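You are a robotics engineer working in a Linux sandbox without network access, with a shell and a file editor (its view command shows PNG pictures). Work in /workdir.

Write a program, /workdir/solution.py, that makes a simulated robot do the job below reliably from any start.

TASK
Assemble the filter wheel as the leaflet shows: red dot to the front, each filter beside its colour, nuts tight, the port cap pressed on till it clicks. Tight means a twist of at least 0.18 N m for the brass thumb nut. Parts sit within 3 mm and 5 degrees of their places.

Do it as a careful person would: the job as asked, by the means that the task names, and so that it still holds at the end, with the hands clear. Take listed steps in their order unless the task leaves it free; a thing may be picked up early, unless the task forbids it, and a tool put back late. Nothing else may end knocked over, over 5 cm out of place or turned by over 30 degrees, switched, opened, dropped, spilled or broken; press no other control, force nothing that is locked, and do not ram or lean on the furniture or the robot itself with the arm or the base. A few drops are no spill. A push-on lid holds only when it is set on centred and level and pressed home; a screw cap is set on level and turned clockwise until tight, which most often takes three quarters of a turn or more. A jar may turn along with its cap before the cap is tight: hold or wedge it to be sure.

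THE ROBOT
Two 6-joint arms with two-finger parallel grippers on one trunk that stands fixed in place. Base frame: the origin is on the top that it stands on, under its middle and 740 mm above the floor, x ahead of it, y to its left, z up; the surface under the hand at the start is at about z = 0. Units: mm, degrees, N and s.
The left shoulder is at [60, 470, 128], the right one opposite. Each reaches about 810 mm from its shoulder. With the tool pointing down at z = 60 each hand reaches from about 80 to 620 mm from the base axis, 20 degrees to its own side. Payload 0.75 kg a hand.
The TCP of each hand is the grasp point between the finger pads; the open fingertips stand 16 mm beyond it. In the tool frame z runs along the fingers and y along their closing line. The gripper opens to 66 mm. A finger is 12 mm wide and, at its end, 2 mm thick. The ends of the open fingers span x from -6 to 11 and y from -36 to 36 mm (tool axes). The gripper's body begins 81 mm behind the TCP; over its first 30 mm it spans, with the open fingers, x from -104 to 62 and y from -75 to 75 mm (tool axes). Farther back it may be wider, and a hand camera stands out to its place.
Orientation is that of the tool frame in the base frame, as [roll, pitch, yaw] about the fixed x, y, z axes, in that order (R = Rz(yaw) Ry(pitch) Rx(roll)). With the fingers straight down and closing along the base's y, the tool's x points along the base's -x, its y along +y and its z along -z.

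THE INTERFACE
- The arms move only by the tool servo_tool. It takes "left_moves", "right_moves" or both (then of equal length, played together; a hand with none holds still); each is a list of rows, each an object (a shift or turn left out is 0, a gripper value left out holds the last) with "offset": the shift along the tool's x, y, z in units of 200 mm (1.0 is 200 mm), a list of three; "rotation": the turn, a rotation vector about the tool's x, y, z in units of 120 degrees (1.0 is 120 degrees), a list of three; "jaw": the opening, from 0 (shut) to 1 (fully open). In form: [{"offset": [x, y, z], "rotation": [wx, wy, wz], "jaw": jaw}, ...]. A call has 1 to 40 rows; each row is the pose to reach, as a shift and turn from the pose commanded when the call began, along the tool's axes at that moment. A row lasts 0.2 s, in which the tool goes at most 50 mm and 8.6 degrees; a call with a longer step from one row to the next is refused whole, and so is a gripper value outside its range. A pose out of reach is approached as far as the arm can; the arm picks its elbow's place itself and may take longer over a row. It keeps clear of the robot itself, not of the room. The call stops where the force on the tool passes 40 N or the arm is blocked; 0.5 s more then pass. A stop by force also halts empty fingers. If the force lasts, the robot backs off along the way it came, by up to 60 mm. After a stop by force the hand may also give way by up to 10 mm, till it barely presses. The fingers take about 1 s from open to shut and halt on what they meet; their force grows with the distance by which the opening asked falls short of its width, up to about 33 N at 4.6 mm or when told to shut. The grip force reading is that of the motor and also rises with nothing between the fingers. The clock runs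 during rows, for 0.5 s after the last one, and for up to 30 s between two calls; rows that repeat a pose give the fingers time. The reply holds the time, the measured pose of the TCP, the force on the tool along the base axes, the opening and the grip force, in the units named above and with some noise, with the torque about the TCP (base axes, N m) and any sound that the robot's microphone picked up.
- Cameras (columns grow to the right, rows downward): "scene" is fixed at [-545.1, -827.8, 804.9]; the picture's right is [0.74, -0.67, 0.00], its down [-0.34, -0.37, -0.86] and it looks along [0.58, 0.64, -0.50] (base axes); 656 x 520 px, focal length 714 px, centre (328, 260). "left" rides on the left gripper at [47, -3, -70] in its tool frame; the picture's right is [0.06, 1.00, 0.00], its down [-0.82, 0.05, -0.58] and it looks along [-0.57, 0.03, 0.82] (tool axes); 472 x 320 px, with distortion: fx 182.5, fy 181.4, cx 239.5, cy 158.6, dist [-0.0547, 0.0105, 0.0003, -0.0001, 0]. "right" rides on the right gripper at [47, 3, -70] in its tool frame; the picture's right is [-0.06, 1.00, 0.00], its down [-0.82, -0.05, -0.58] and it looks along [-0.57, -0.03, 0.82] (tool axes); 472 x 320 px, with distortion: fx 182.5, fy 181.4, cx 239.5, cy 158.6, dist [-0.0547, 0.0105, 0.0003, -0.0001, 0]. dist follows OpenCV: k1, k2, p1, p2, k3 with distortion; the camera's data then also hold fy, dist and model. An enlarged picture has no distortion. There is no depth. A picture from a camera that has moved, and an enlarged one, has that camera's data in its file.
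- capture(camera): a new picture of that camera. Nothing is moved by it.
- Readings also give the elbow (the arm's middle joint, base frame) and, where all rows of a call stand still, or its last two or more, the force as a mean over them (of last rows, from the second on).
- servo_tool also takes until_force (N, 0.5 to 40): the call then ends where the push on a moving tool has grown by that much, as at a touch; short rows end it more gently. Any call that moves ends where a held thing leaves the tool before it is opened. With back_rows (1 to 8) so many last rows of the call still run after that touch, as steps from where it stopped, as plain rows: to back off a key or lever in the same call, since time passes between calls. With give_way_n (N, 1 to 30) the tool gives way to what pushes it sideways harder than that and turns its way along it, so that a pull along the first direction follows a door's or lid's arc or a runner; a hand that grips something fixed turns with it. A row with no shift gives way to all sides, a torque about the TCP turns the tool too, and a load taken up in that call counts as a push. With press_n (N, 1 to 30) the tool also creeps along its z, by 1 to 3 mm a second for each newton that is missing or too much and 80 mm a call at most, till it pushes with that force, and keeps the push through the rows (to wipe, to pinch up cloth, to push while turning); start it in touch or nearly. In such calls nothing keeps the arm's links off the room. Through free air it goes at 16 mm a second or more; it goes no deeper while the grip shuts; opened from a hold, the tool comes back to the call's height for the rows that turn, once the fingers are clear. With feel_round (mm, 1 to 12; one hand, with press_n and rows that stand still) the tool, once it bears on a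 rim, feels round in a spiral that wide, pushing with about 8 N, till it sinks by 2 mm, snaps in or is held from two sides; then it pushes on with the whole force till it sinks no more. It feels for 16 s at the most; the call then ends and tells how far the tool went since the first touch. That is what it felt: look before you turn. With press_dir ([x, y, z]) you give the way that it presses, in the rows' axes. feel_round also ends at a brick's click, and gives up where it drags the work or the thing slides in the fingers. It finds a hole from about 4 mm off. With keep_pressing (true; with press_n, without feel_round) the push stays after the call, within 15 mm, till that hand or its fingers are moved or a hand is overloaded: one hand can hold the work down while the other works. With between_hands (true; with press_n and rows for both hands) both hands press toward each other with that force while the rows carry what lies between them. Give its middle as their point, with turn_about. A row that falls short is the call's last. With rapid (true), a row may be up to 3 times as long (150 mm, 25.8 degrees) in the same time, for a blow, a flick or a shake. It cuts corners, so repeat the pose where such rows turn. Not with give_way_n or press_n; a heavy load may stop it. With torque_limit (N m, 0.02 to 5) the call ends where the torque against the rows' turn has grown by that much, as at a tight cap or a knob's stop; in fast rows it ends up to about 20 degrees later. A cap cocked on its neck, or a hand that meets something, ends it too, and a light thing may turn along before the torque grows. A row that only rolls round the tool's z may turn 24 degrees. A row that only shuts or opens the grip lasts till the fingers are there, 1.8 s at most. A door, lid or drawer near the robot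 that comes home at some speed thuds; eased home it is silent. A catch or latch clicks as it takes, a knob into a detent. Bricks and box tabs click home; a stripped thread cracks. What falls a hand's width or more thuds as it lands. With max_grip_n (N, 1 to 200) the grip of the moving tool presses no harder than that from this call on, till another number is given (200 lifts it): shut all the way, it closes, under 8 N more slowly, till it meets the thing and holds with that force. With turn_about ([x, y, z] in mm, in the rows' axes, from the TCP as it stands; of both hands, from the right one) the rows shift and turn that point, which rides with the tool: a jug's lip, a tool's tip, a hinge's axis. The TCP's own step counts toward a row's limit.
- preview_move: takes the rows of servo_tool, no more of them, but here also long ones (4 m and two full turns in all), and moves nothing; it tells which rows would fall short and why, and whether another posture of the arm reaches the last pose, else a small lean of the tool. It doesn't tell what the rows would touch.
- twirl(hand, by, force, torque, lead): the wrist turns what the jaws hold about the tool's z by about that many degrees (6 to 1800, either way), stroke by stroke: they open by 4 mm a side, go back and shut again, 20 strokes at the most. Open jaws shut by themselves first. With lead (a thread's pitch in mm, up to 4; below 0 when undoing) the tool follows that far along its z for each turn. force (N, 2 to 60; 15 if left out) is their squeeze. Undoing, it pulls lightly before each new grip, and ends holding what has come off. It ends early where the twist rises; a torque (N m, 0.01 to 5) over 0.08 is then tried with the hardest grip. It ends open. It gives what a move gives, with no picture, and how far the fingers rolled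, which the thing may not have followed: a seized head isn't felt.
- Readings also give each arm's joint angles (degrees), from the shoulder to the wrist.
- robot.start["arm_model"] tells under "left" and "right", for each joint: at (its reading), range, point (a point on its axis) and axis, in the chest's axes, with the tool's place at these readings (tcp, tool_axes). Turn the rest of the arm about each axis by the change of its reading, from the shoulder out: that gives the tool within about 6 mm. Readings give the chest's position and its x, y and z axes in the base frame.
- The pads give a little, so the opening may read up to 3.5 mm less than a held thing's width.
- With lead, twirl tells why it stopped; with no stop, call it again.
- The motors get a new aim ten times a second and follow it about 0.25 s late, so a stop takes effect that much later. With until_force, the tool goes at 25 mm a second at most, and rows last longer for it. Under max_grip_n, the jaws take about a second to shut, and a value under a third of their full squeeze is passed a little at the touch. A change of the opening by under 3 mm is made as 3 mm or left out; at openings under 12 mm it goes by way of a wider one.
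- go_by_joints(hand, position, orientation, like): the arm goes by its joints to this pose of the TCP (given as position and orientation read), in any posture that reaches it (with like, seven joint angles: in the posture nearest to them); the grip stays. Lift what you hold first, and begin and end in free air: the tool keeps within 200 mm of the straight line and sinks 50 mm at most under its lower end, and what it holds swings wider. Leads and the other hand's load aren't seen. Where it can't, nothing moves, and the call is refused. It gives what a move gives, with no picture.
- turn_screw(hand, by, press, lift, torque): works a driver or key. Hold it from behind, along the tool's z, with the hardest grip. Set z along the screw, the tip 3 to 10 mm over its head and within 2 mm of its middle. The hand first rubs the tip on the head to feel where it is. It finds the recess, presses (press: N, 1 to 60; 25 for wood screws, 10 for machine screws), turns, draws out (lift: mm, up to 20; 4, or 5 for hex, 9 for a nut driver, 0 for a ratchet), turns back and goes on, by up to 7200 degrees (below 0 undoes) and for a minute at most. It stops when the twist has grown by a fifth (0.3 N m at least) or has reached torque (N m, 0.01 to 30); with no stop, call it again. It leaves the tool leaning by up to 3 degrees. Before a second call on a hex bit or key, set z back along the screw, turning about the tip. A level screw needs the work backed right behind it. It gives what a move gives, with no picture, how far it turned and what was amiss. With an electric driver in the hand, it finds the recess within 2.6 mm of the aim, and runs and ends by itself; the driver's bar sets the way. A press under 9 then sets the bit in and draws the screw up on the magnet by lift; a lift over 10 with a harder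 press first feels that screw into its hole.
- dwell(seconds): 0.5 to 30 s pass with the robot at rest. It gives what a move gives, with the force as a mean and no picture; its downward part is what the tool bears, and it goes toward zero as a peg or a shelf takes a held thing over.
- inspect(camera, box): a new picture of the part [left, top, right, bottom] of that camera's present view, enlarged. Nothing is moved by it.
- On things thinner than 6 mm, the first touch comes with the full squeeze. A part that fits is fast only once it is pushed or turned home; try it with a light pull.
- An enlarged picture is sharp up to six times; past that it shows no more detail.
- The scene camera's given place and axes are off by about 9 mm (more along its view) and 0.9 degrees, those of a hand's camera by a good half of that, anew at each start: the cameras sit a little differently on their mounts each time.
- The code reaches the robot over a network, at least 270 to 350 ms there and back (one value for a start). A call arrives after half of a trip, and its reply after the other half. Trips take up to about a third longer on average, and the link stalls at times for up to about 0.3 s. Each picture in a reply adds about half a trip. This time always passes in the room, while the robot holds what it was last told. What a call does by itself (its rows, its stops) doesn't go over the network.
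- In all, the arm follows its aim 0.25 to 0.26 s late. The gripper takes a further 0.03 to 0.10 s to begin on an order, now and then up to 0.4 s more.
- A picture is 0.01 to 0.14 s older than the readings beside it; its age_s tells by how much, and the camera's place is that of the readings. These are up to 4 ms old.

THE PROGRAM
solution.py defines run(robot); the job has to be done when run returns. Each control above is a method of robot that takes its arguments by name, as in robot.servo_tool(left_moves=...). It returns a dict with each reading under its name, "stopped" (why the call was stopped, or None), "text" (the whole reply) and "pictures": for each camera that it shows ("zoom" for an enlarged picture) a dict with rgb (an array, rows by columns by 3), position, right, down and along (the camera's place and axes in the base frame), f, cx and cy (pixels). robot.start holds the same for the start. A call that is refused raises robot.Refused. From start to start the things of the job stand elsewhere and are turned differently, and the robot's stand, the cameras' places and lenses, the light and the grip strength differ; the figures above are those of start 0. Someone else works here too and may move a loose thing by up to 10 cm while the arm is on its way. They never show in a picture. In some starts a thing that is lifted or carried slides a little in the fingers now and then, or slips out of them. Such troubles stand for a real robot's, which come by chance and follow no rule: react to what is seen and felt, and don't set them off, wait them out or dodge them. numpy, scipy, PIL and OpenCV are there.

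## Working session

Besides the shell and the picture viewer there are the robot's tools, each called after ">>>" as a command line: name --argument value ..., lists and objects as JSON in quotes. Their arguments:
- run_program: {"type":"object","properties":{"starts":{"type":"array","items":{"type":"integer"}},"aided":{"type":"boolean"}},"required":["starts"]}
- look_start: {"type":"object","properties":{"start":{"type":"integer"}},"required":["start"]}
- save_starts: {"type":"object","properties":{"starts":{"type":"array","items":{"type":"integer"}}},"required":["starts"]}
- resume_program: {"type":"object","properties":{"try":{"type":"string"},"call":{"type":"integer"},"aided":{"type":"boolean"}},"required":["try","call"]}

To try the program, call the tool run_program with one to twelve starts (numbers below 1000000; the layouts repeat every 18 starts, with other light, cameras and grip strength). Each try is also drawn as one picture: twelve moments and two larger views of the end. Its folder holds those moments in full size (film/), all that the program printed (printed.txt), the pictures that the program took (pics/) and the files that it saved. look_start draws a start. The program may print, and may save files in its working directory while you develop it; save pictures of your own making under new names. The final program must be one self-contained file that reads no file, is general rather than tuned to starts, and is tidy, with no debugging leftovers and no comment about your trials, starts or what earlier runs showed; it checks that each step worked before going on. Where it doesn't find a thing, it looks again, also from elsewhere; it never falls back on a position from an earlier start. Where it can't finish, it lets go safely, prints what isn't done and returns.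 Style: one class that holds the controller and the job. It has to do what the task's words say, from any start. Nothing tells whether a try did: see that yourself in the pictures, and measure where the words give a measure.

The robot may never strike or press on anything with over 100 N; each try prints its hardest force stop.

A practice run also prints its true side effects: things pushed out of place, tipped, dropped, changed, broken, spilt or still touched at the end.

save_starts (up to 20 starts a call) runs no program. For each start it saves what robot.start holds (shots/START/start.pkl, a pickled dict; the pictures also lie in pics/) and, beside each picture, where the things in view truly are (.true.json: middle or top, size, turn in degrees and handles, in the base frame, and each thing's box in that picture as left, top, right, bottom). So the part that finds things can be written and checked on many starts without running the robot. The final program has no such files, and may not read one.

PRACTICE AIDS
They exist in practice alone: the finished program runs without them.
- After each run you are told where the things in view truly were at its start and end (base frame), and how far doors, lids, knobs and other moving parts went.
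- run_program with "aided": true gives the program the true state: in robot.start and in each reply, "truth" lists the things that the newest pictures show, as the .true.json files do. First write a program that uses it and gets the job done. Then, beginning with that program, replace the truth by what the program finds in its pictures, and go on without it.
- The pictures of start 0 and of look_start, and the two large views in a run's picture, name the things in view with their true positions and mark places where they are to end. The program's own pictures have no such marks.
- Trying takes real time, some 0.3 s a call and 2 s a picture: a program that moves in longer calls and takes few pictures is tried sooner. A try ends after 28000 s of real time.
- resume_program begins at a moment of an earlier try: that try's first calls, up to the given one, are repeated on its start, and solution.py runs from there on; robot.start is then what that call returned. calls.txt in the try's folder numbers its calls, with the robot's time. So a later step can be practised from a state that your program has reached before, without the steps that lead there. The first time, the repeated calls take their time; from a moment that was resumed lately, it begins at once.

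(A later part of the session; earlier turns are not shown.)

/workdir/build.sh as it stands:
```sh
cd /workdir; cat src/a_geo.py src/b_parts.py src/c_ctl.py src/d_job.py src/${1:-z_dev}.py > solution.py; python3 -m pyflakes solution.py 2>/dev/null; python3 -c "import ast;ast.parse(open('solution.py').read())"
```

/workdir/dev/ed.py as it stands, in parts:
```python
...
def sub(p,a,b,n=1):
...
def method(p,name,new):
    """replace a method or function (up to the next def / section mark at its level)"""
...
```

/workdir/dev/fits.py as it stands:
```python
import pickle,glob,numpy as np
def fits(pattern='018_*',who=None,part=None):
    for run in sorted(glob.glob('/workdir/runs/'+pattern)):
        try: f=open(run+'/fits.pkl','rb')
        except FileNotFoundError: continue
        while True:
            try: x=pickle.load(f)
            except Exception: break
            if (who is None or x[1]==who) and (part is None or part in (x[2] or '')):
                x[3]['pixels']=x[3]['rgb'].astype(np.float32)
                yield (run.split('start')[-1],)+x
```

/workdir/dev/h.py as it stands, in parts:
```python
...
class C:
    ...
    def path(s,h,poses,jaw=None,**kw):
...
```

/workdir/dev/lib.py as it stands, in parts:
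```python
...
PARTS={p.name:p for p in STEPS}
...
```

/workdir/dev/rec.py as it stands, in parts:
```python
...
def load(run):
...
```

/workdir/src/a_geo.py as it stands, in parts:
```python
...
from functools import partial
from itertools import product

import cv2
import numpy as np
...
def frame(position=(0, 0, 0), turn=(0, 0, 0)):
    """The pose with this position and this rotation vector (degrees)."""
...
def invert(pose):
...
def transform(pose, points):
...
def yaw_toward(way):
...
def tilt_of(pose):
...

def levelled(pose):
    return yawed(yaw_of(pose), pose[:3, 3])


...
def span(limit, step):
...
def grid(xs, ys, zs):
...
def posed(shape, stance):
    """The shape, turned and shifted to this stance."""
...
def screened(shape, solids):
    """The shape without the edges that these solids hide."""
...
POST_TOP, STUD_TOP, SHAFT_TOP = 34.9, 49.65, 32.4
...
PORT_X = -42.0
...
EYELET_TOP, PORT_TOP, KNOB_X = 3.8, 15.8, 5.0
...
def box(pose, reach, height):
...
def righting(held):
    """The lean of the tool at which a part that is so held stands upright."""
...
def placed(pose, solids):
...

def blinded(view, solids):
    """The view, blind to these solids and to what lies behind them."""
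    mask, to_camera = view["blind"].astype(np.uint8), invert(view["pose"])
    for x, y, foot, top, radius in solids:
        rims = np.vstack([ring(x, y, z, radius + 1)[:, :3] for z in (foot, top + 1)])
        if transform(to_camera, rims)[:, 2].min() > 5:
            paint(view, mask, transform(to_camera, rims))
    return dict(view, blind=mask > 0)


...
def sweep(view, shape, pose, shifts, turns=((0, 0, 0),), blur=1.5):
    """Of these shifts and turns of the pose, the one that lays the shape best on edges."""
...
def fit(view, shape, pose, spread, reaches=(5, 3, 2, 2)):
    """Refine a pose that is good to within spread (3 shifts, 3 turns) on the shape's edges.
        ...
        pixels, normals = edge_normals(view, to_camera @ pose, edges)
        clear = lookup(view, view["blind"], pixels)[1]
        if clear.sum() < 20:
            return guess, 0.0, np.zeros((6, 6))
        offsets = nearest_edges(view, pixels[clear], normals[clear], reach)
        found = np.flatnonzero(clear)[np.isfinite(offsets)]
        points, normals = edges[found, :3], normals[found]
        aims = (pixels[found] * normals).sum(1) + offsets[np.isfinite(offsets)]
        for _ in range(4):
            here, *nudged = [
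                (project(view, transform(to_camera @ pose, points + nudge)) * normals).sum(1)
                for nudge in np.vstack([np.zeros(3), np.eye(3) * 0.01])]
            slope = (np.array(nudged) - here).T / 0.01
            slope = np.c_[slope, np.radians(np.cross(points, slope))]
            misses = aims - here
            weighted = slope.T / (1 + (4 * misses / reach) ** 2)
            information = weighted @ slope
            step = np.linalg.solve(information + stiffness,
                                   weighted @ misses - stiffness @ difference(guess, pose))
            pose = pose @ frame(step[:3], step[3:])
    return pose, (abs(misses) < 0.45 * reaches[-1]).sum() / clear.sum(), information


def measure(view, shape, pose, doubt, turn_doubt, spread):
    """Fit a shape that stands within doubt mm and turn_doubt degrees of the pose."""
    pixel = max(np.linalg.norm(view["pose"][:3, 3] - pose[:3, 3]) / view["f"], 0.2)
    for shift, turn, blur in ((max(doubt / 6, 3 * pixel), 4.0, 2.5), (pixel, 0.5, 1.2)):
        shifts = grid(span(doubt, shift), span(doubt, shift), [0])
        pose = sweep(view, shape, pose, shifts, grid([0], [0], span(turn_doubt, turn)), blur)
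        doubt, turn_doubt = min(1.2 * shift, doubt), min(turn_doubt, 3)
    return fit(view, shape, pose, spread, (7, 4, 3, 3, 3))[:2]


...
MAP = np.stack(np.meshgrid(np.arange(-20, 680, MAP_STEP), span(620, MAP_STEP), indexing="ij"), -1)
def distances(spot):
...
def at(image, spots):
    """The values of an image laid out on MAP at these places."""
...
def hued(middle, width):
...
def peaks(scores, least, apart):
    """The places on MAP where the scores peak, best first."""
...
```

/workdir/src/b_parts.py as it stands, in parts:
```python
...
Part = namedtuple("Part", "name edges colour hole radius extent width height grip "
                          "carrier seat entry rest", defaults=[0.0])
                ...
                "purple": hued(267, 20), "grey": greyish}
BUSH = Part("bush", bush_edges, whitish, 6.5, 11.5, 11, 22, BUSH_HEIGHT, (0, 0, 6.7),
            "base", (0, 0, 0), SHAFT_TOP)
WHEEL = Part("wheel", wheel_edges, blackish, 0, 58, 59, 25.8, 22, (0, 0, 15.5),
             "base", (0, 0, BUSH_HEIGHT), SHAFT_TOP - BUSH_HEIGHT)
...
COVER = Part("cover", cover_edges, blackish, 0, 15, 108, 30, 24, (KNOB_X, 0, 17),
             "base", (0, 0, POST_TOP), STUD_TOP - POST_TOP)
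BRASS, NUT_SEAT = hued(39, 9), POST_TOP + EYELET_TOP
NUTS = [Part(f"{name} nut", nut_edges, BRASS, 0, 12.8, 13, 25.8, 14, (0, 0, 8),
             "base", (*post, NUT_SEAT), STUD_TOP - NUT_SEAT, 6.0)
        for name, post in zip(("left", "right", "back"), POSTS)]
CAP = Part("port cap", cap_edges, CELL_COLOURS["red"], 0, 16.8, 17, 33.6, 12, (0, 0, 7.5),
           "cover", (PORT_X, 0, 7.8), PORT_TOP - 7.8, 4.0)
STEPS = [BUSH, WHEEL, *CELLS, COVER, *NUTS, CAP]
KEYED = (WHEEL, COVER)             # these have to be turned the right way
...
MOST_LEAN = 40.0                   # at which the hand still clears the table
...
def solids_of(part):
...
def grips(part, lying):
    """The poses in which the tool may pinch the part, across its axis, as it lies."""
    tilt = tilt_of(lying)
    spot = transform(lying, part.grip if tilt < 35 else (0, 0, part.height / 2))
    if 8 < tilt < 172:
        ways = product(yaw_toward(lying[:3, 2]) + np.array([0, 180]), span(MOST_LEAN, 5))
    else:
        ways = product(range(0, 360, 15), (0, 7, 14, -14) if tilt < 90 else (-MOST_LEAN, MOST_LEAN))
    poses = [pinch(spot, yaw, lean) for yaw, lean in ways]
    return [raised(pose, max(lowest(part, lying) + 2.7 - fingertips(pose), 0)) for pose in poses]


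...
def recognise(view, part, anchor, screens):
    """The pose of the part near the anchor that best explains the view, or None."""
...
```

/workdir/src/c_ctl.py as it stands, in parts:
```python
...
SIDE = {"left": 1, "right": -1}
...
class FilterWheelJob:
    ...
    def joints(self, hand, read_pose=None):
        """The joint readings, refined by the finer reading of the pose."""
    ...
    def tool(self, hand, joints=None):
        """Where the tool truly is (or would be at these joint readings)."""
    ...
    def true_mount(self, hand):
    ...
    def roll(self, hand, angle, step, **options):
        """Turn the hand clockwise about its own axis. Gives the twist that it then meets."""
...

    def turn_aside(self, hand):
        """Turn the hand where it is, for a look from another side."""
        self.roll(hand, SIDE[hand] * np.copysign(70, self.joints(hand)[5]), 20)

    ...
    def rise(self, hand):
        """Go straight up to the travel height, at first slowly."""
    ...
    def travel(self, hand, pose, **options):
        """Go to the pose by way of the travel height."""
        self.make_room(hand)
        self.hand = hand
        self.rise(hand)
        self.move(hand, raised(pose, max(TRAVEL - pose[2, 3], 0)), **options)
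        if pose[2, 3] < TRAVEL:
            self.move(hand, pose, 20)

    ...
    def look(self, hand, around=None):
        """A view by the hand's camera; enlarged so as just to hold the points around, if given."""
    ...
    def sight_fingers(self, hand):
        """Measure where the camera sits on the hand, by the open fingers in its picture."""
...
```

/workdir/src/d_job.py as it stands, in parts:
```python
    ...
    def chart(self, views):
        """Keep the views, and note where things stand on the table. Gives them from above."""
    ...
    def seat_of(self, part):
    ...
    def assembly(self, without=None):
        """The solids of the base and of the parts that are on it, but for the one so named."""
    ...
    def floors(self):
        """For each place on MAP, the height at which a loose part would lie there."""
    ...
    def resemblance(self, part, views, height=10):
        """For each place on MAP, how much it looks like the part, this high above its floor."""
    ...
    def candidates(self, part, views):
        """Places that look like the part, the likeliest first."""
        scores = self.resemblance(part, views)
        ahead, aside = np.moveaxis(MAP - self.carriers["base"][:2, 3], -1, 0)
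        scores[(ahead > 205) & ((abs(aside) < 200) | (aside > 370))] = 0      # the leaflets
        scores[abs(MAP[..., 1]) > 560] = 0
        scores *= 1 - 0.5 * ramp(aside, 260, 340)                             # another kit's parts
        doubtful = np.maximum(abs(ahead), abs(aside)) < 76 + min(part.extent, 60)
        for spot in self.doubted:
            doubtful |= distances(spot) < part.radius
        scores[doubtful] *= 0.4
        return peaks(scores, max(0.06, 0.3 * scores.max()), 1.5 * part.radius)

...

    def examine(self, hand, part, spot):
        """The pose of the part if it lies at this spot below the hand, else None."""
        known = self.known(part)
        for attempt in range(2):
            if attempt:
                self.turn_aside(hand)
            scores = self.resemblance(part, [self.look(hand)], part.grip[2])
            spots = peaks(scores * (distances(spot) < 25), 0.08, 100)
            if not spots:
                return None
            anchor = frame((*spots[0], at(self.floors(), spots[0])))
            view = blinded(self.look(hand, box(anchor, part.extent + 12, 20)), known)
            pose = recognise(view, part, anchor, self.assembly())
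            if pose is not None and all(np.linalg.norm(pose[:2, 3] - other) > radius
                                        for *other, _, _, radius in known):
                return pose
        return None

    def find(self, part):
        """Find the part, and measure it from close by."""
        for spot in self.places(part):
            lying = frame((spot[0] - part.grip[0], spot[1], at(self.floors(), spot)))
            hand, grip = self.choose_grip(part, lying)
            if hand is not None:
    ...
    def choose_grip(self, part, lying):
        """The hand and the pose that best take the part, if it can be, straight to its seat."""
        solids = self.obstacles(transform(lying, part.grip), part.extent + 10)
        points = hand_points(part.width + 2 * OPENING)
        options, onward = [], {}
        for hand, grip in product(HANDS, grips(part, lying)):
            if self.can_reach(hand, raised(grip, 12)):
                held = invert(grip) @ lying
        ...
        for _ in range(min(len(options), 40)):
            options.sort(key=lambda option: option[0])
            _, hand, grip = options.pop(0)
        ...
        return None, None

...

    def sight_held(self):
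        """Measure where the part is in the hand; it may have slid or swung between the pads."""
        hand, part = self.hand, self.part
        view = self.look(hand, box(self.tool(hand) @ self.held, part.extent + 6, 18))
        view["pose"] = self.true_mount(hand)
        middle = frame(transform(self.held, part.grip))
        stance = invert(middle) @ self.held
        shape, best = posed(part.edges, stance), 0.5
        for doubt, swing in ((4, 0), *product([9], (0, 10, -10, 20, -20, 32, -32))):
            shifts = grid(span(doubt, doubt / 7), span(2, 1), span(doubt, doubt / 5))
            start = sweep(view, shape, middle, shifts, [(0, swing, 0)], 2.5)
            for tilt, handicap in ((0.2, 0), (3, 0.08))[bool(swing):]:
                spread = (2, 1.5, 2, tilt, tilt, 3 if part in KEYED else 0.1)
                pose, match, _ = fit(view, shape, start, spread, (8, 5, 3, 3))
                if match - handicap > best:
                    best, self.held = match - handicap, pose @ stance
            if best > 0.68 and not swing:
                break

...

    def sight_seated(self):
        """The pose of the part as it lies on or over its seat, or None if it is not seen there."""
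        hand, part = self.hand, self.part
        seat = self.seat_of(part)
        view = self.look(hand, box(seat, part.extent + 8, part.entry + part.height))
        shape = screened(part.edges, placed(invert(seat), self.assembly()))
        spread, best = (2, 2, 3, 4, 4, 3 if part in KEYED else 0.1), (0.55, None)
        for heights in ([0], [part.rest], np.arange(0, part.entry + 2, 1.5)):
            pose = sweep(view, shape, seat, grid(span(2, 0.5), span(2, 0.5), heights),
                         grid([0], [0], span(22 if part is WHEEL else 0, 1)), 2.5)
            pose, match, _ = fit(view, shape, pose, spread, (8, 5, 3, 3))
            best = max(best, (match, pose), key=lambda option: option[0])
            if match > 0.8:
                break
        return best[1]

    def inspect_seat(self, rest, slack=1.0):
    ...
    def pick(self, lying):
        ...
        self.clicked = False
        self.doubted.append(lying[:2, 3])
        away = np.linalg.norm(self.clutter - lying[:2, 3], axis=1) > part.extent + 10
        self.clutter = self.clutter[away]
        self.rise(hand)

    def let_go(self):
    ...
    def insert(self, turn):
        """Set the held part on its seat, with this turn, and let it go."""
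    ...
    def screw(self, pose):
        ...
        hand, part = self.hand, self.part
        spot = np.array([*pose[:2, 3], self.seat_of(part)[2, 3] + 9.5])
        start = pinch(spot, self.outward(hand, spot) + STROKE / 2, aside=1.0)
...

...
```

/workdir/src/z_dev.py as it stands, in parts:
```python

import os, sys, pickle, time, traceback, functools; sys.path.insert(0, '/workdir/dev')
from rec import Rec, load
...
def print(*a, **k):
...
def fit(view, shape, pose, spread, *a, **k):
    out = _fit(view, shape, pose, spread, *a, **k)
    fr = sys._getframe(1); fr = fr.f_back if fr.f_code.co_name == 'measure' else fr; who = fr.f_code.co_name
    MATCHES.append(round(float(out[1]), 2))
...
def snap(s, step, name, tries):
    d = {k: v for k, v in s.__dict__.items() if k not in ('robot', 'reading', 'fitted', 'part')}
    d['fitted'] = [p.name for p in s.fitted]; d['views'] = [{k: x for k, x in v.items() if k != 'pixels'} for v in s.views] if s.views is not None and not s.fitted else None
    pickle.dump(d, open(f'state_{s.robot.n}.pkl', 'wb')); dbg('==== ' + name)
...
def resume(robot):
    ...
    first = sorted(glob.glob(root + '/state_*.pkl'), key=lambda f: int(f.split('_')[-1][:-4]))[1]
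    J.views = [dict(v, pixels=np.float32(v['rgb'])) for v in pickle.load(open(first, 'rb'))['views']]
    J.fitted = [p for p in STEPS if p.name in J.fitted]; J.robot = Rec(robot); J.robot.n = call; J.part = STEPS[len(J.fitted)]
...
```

View /tmp/m.png

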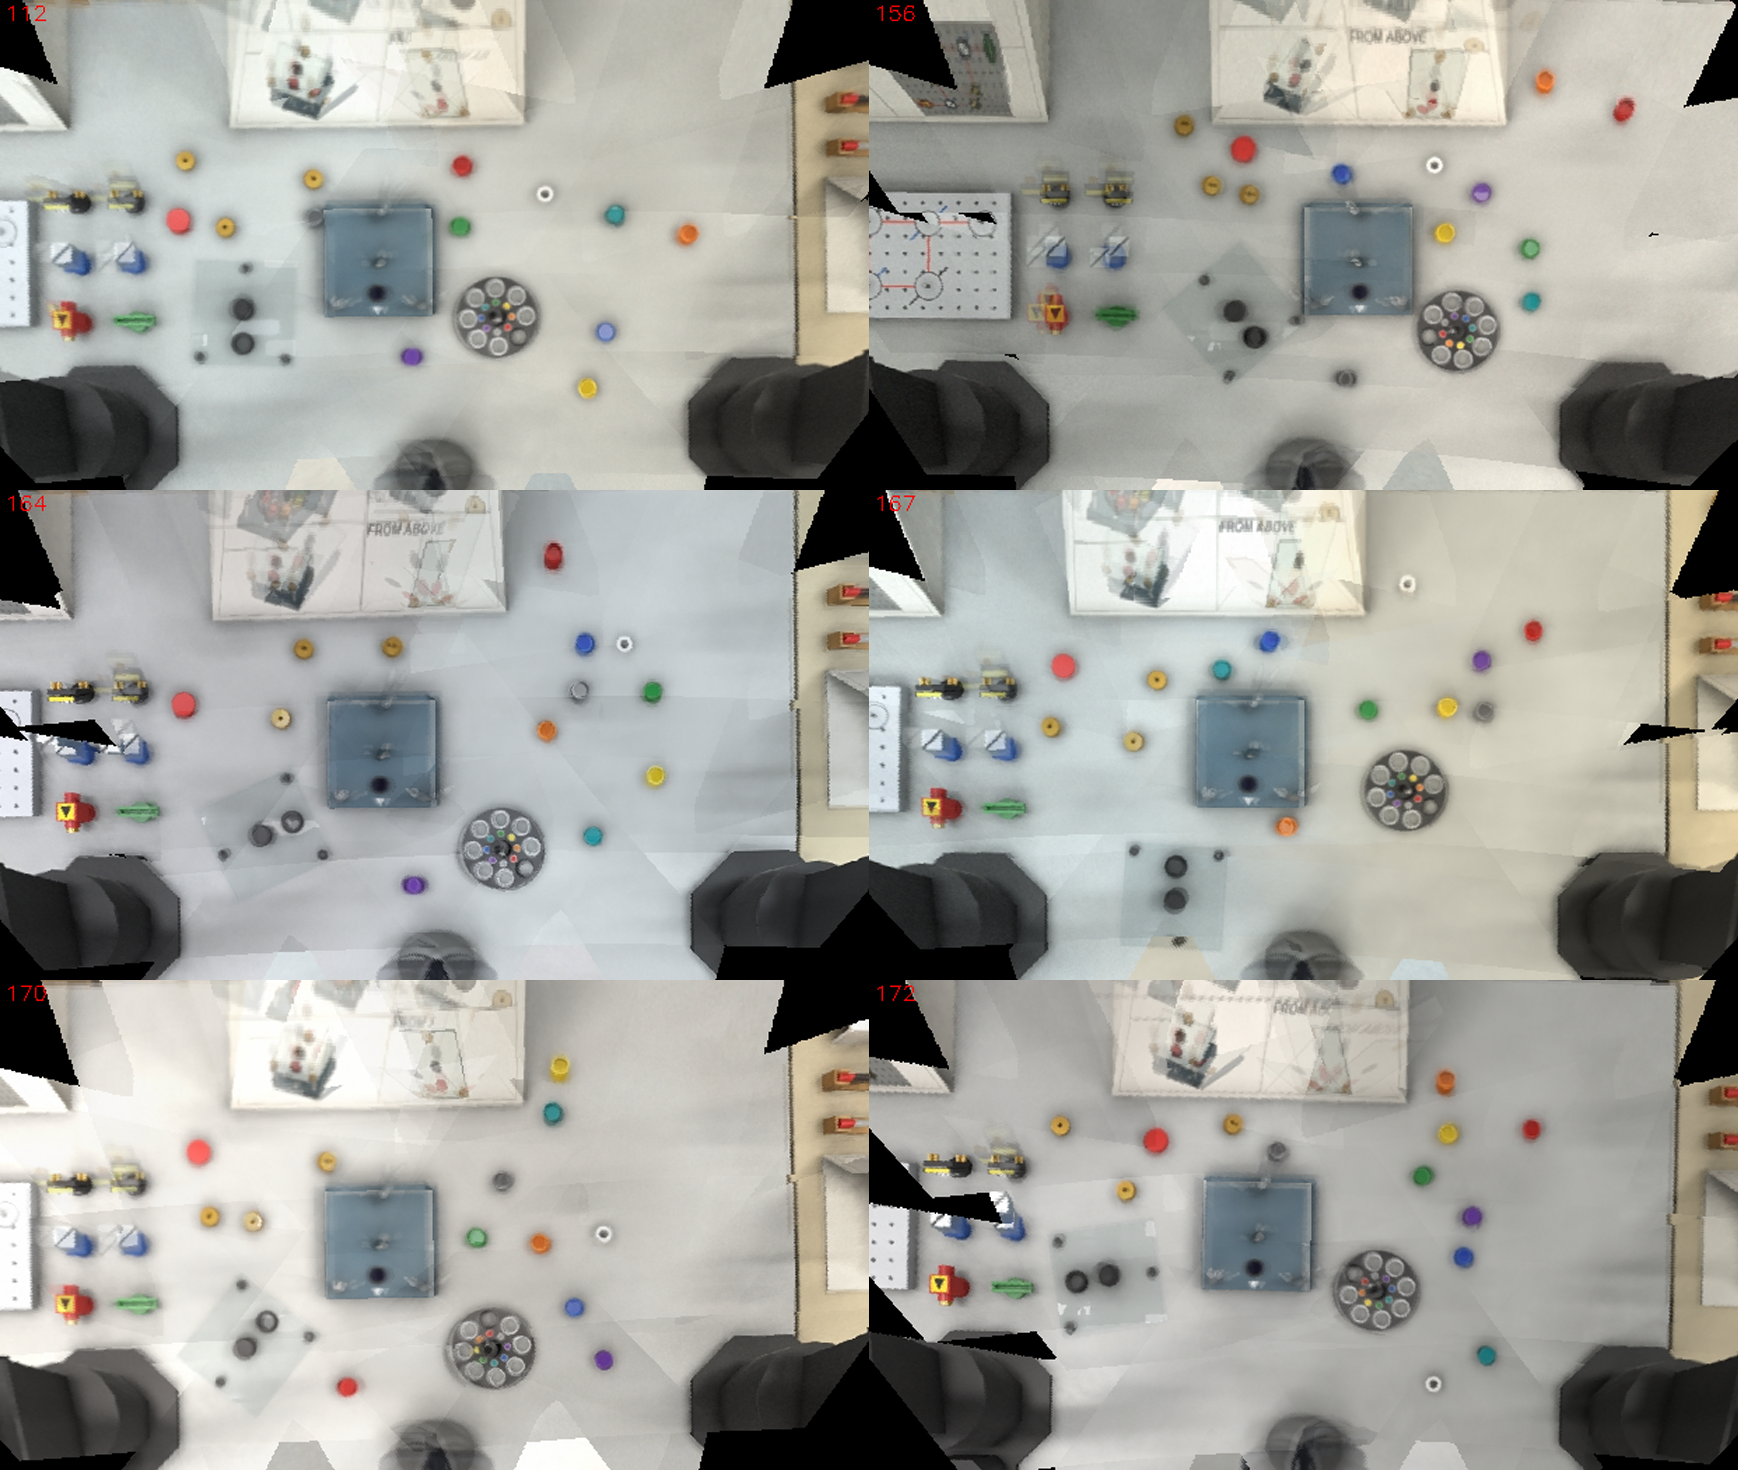

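```bash
cd /workdir; cat > /tmp/e2.py <<'EOF'
import sys; sys.path.insert(0,'/workdir/dev')
from ed import sub, method
method('c_ctl','turn_aside','''
    def sides(self, hand, count):
        """Count the looks from two or three sides, turning the hand where it is between them."""
        angle = SIDE[hand] * np.copysign(70, self.joints(hand)[5])
        for index in range(count):
            if index:
                self.roll(hand, angle, 20)
            yield index
''')
sub('d_job','''            for _ in range(4):
                if self.sight_fingers(hand):
                    break
                self.turn_aside(hand)
            else:
                raise''','''            if not any(self.sight_fingers(hand) for _ in self.sides(hand, 3)):
                raise''')
method('d_job','examine','''
    def examine(self, hand, part, spot):
        """The pose of the part if it lies at this spot below the hand, else None.

        A part that does not lie flat has to be seen alike from two sides.
        """
        known, middles = self.known(part), []
        for _ in self.sides(hand, 3):
            scores = self.resemblance(part, [self.look(hand)], part.grip[2])
            spots = peaks(scores * (distances(spot) < 25), 0.08, 100)
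            if not spots:
                break
            anchor = frame((*spots[0], at(self.floors(), spots[0])))
            view = blinded(self.look(hand, box(anchor, part.extent + 12, 20)), known)
            pose = recognise(view, part, anchor, self.assembly())
            if pose is not None and all(np.linalg.norm(pose[:2, 3] - other) > radius
                                        for *other, _, _, radius in known):
                middle = transform(pose, (0, 0, part.height / 2))
                if lies_flat(pose) or any(np.linalg.norm(middle - other) < 6 for other in middles):
                    return pose
                middles.append(middle)
        return None
''')
sub('a_geo','''def levelled(pose):''','''def lies_flat(pose):
    return not 8 < tilt_of(pose) < 172


def levelled(pose):''')
sub('b_parts','''    if 8 < tilt < 172:
        ways = product(yaw_toward(lying[:3, 2]) + np.array([0, 180]), span(MOST_LEAN, 5))
    else:
        ways = product(range(0, 360, 15), (0, 7, 14, -14) if tilt < 90 else (-MOST_LEAN, MOST_LEAN))
''','''    if lies_flat(lying):
        ways = product(range(0, 360, 15), (0, 7, 14, -14) if tilt < 90 else (-MOST_LEAN, MOST_LEAN))
    else:
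        ways = product(yaw_toward(lying[:3, 2]) + np.array([0, 180]), span(MOST_LEAN, 5))
''')
sub('d_job','''        for attempt in range(2):
            if attempt:
                self.turn_aside(hand)
                self.sight_carrier''','''        for attempt in self.sides(hand, 2):
            if attempt:
                self.sight_carrier''')
sub('d_job','''abs(MAP[..., 1]) > 560]''','''abs(MAP[..., 1]) > 520]''')
sub('d_job','''        self.doubted.append(lying[:2, 3])
        away = np.linalg.norm(self.clutter - lying[:2, 3], axis=1) > part.extent + 10
        self.clutter = self.clutter[away]
        self.rise(hand)
''','''        self.rise(hand)
        self.chart([blinded(view, placed(lying, solids_of(part)), 5) for view in self.views])
''')
sub('a_geo','def blinded(view, solids):','def blinded(view, solids, margin=1.0):')
sub('a_geo','radius + 1)[:, :3] for z in (foot, top + 1)])','radius + margin)[:, :3] for z in (foot, top + margin)])')
# level first
sub('a_geo','''def measure(view''','''def fit_upright(view, shape, pose, turn_spread):
    """Fit a part that is near, and upright unless a tilt explains the view clearly better."""
    fits = []
    for tilt, handicap in ((0.2, 0), (3.5, 0.08)):
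        found, match, _ = fit(view, shape, pose, (2, 2, 2.5, tilt, tilt, turn_spread), (8, 5, 3, 3))
        fits.append((match - handicap, found))
    return max(fits, key=itemgetter(0))


def measure(view''')
sub('a_geo','from itertools import product\n','from itertools import product\nfrom operator import itemgetter\n')
sub('d_job','key=lambda option: option[0]','key=itemgetter(0)',3)
method('d_job','sight_held','''
    def sight_held(self):
        """Measure where the part is in the hand; it may have slid or swung between the pads."""
        hand, part = self.hand, self.part
        view = self.look(hand, box(self.tool(hand) @ self.held, part.extent + 6, 18))
        view["pose"] = self.true_mount(hand)
        middle = frame(transform(self.held, part.grip))
        stance = invert(middle) @ self.held
        shape, best = posed(part.edges, stance), (0.5, middle)
        for doubt, swing in ((4, 0), *product([9], (0, 10, -10, 20, -20, 32, -32))):
            shifts = grid(span(doubt, doubt / 7), span(2, 1), span(doubt, doubt / 5))
            pose = sweep(view, shape, middle, shifts, [(0, swing, 0)], 2.5)
            match, pose = fit_upright(view, shape, pose, 3 if part in KEYED else 0.1)
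            best = max(best, (match - abs(swing) / 400, pose), key=itemgetter(0))
            if best[0] > 0.7 and not swing:
                break
        self.held = best[1] @ stance
''')
method('d_job','sight_seated','''
    def sight_seated(self):
        """The pose of the part as it lies on or over its seat, or None if it is not seen there."""
        hand, part = self.hand, self.part
        seat = self.seat_of(part)
        view = self.look(hand, box(seat, part.extent + 8, part.entry + part.height))
        shape, best = screened(part.edges, placed(invert(seat), self.assembly())), (0.5, None)
        for heights in ([0], [part.rest + 2], np.arange(0, part.entry + 2, 1.5)):
            pose = sweep(view, shape, seat, grid(span(3, 0.5), span(3, 0.5), heights),
                         grid([0], [0], span(22 if part is WHEEL else 0, 1)), 2.5)
            best = max(best, fit_upright(view, shape, pose, 3 if part in KEYED else 0.1),
                       key=itemgetter(0))
            if best[0] > 0.86:
                break
        return best[1]
''')
sub('b_parts','''"base", (0, 0, POST_TOP), STUD_TOP - POST_TOP)
BRASS, NUT_SEAT = hued(39, 9), POST_TOP + EYELET_TOP
''','''"base", (0, 0, COVER_SEAT), STUD_TOP - COVER_SEAT)
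''')
sub('b_parts','''BUSH = Part(''','''BRASS = hued(39, 9)
COVER_SEAT, NUT_SEAT, CAP_SEAT = 35.7, 39.6, 6.8
BUSH = Part(''')
sub('b_parts','STUD_TOP - NUT_SEAT, 6.0)','STUD_TOP - NUT_SEAT, 6.2)')
sub('b_parts','(PORT_X, 0, 7.8), PORT_TOP - 7.8, 4.0)','(PORT_X, 0, CAP_SEAT), PORT_TOP - CAP_SEAT, 2.0)')
sub('d_job','self.seat_of(part)[2, 3] + 9.5','self.seat_of(part)[2, 3] + 8.6')
sub('z_dev',"fr = fr.f_back if fr.f_code.co_name == 'measure' else fr","fr = fr.f_back if fr.f_code.co_name in ('measure', 'fit_upright') else fr")
sub('z_dev',"if s.views is not None and not s.fitted else None","if s.views is not None and not s.fitted else s.views and [np.packbits(v['blind']) for v in s.views]")
sub('z_dev',"""    J.views = [dict(v, pixels=np.float32(v['rgb'])) for v in pickle.load(open(first, 'rb'))['views']]""","""    masks = J.views; J.views = [dict(v, pixels=np.float32(v['rgb'])) for v in pickle.load(open(first, 'rb'))['views']]
    for v, m in zip(J.views, masks or ()):
        if not isinstance(m, dict): v['blind'] = np.unpackbits(m).reshape(v['blind'].shape) > 0""")
EOF
python3 /tmp/e2.py; sh build.sh; grep -n "turn_aside" src/*.py; sed -n 1,12p runs/022_start164/dbg.txt | cut -c1-200; sed -n '/==== fitting the cover/,/==== fitting the left/p' runs/022_start164/dbg.txt | cut -c1-200
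```

```text
[0 t0] ==== finding the base
[29 t56] survey
[54 t96] calib right True 10 [318.1  67.4  26.3  -1.    0. ] [ 0.    0.18 -0.32 -3.52 -0.76 -1.89  2.95  2.66 -3.09  0.24  0.05 -0.08]
[80 t142] calib left True 18 [301.6  75.6  26.3   0.5   0. ] [-0.39 -0.07  0.04  0.12  1.76 -0.01  3.55  4.61  9.79  0.8  -0.59 -0.42]
[84 t149] examine cover left [186. 246.] [] None
[93 t165] round [186. 246.] [array([238., 244.]), array([222., 286.]), array([256.,  84.])]
[98 t172] examine cover left [238. 244.] [0.33, 0.91] [222.9 283.4  -0.  113.2   0. ]
[98 t172] ==== fitting the bush
[102 t180] previews 4 right [ 461.2 -267.8   18.8   60.   180. ]
[106 t184] examine bush right [ 460. -270.] [0.95] [ 459.6 -272.4    0.9    0.     0.2]
[115 t201] arrive 3 [ 0.03 -0.71  1.19]
[118 t206] picked right [ 461.3 -274.2   19.7  -45.   180. ] 20.50 grip 33.30
[686 t1125] ==== fitting the cover
[691 t1132] examine cover left [240. 244.] [0.41, 0.9] [222.6 283.4  -0.1 113.2   0.1]
[699 t1147] arrive 2 [ 0.12  0.11 -0.98]
[702 t1152] picked left [220.7 290.5  28.9  90.  180. ] 29.00 grip 33.00
[704 t1157] held [0.87, 0.87] [-0.38 -0.38 -0.22] lean -0.02 -0.04 [ 6.8  -2.41 28.68]
[705 t1157] carrier base [0.72] [-0.17 -0.06 -0.07 -0.03] 0.45
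[709 t1166] line 3 [ 0.33 -0.28 -5.85  0.33 -0.55 -0.1 ]
[714 t1173] lower True 5 [-0.86 -0.01 -0.91  0.23 -0.55 -0.01] [ 1.5 -1.6 11.7] 
[719 t1179] check [0.9] [ 0.85 -0.55  0.66 -0.09 -0.1   0.1 ]
[719 t1179] ==== fitting the left nut
```

```bash
cd /workdir; sh build.sh; cat > /tmp/t7.py <<'EOF'
import sys,os; sys.path[:0]=['/workdir/dev']
exec(open('/workdir/dev/lib.py').read())
from fits import fits
import time
class S(FilterWheelJob):
    def __init__(s): pass
    def look(s,*a): return dict(s.view)
    def tool(s,h): return np.eye(4)
    def true_mount(s,h): return s.view['pose']
_fu=fit_upright; M=[]
def fit_upright(*a):
    o=_fu(*a); M.append(round(float(o[0]),2)); return o
for run,n,w,name,view,guess,out,loc in fits('02[12]*','sight_held'):
    s=S(); s.view=view; s.hand='left'; s.part=PARTS[name]; s.held=b=loc['middle']@loc['stance']; M.clear(); t=time.time(); s.sight_held()
    if len(M)>1 or abs(righting(s.held)-righting(b))>1 or abs(s.held[:3,3]-b[:3,3]).max()>1.5: print(run,n,name,M,s.held[:3,3]-b[:3,3],round(righting(b),1),round(righting(s.held),1),round(time.time()-t,1))
EOF
python3 /tmp/t7.py
```

```text
114 120 bush [0.85] [ 0.93  0.05 -0.58] -0.0 6.2 0.0
114 136 bush [0.85] [ 0.62 -0.03 -0.49] 6.2 11.9 0.0
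114 147 bush [0.31, 0.29, 0.53, 0.26, 0.69, 0.22, 0.31, 0.26] [ 0.52 -0.28  4.3 ] 11.9 34.7 0.3
114 183 bush [0.92] [ 0.73 -0.08 -0.35] 0.1 8.2 0.0
114 935 right nut [0.84] [-0.91 -0.16  2.32] 0.1 0.2 0.0
112 645 left nut [0.81] [-0.56  0.27  1.71] 0.0 0.1 0.0
112 726 right nut [0.94] [-0.77  0.29  1.71] 0.1 0.1 0.0
112 817 back nut [0.92] [-0.83  0.27  1.59] 0.1 0.1 0.0
164 1404 port cap [0.95] [ 1.27 -0.19 -3.03] 0.1 0.2 0.0
167 307 yellow cell [0.94] [0.06 0.17 3.33] 0.0 0.0 0.0
167 606 cover [0.88] [-0.84 -0.3   3.66] 0.1 -0.1 0.1
167 717 right nut [0.87] [-0.46 -0.14  1.71] -0.1 -0.1 0.0
167 809 back nut [0.79] [-0.48 -0.27  1.52] 0.0 0.1 0.0
167 1184 port cap [0.96] [ 2.5  -0.18 -3.88] 0.3 0.3 0.0
167 1221 port cap [0.98] [ 1.15 -0.19 -2.28] 0.1 0.3 0.0
167 1275 port cap [1.0] [ 1.   -0.22 -2.41] -0.1 -0.0 0.0
167 1314 port cap [0.91] [ 2.04 -0.15 -2.81] -0.3 -0.2 0.0
170 671 left nut [0.77] [-0.56 -0.24  0.68] -0.1 1.1 0.0
172 317 orange cell [0.95] [ 0.03 -0.39  3.74] -0.0 0.0 0.0
172 568 purple cell [0.87] [-0.5  -0.44  3.44] 0.1 0.1 0.0
172 628 grey cell [0.86] [-4.12  0.33 -1.36] -0.1 -0.1 0.0
```

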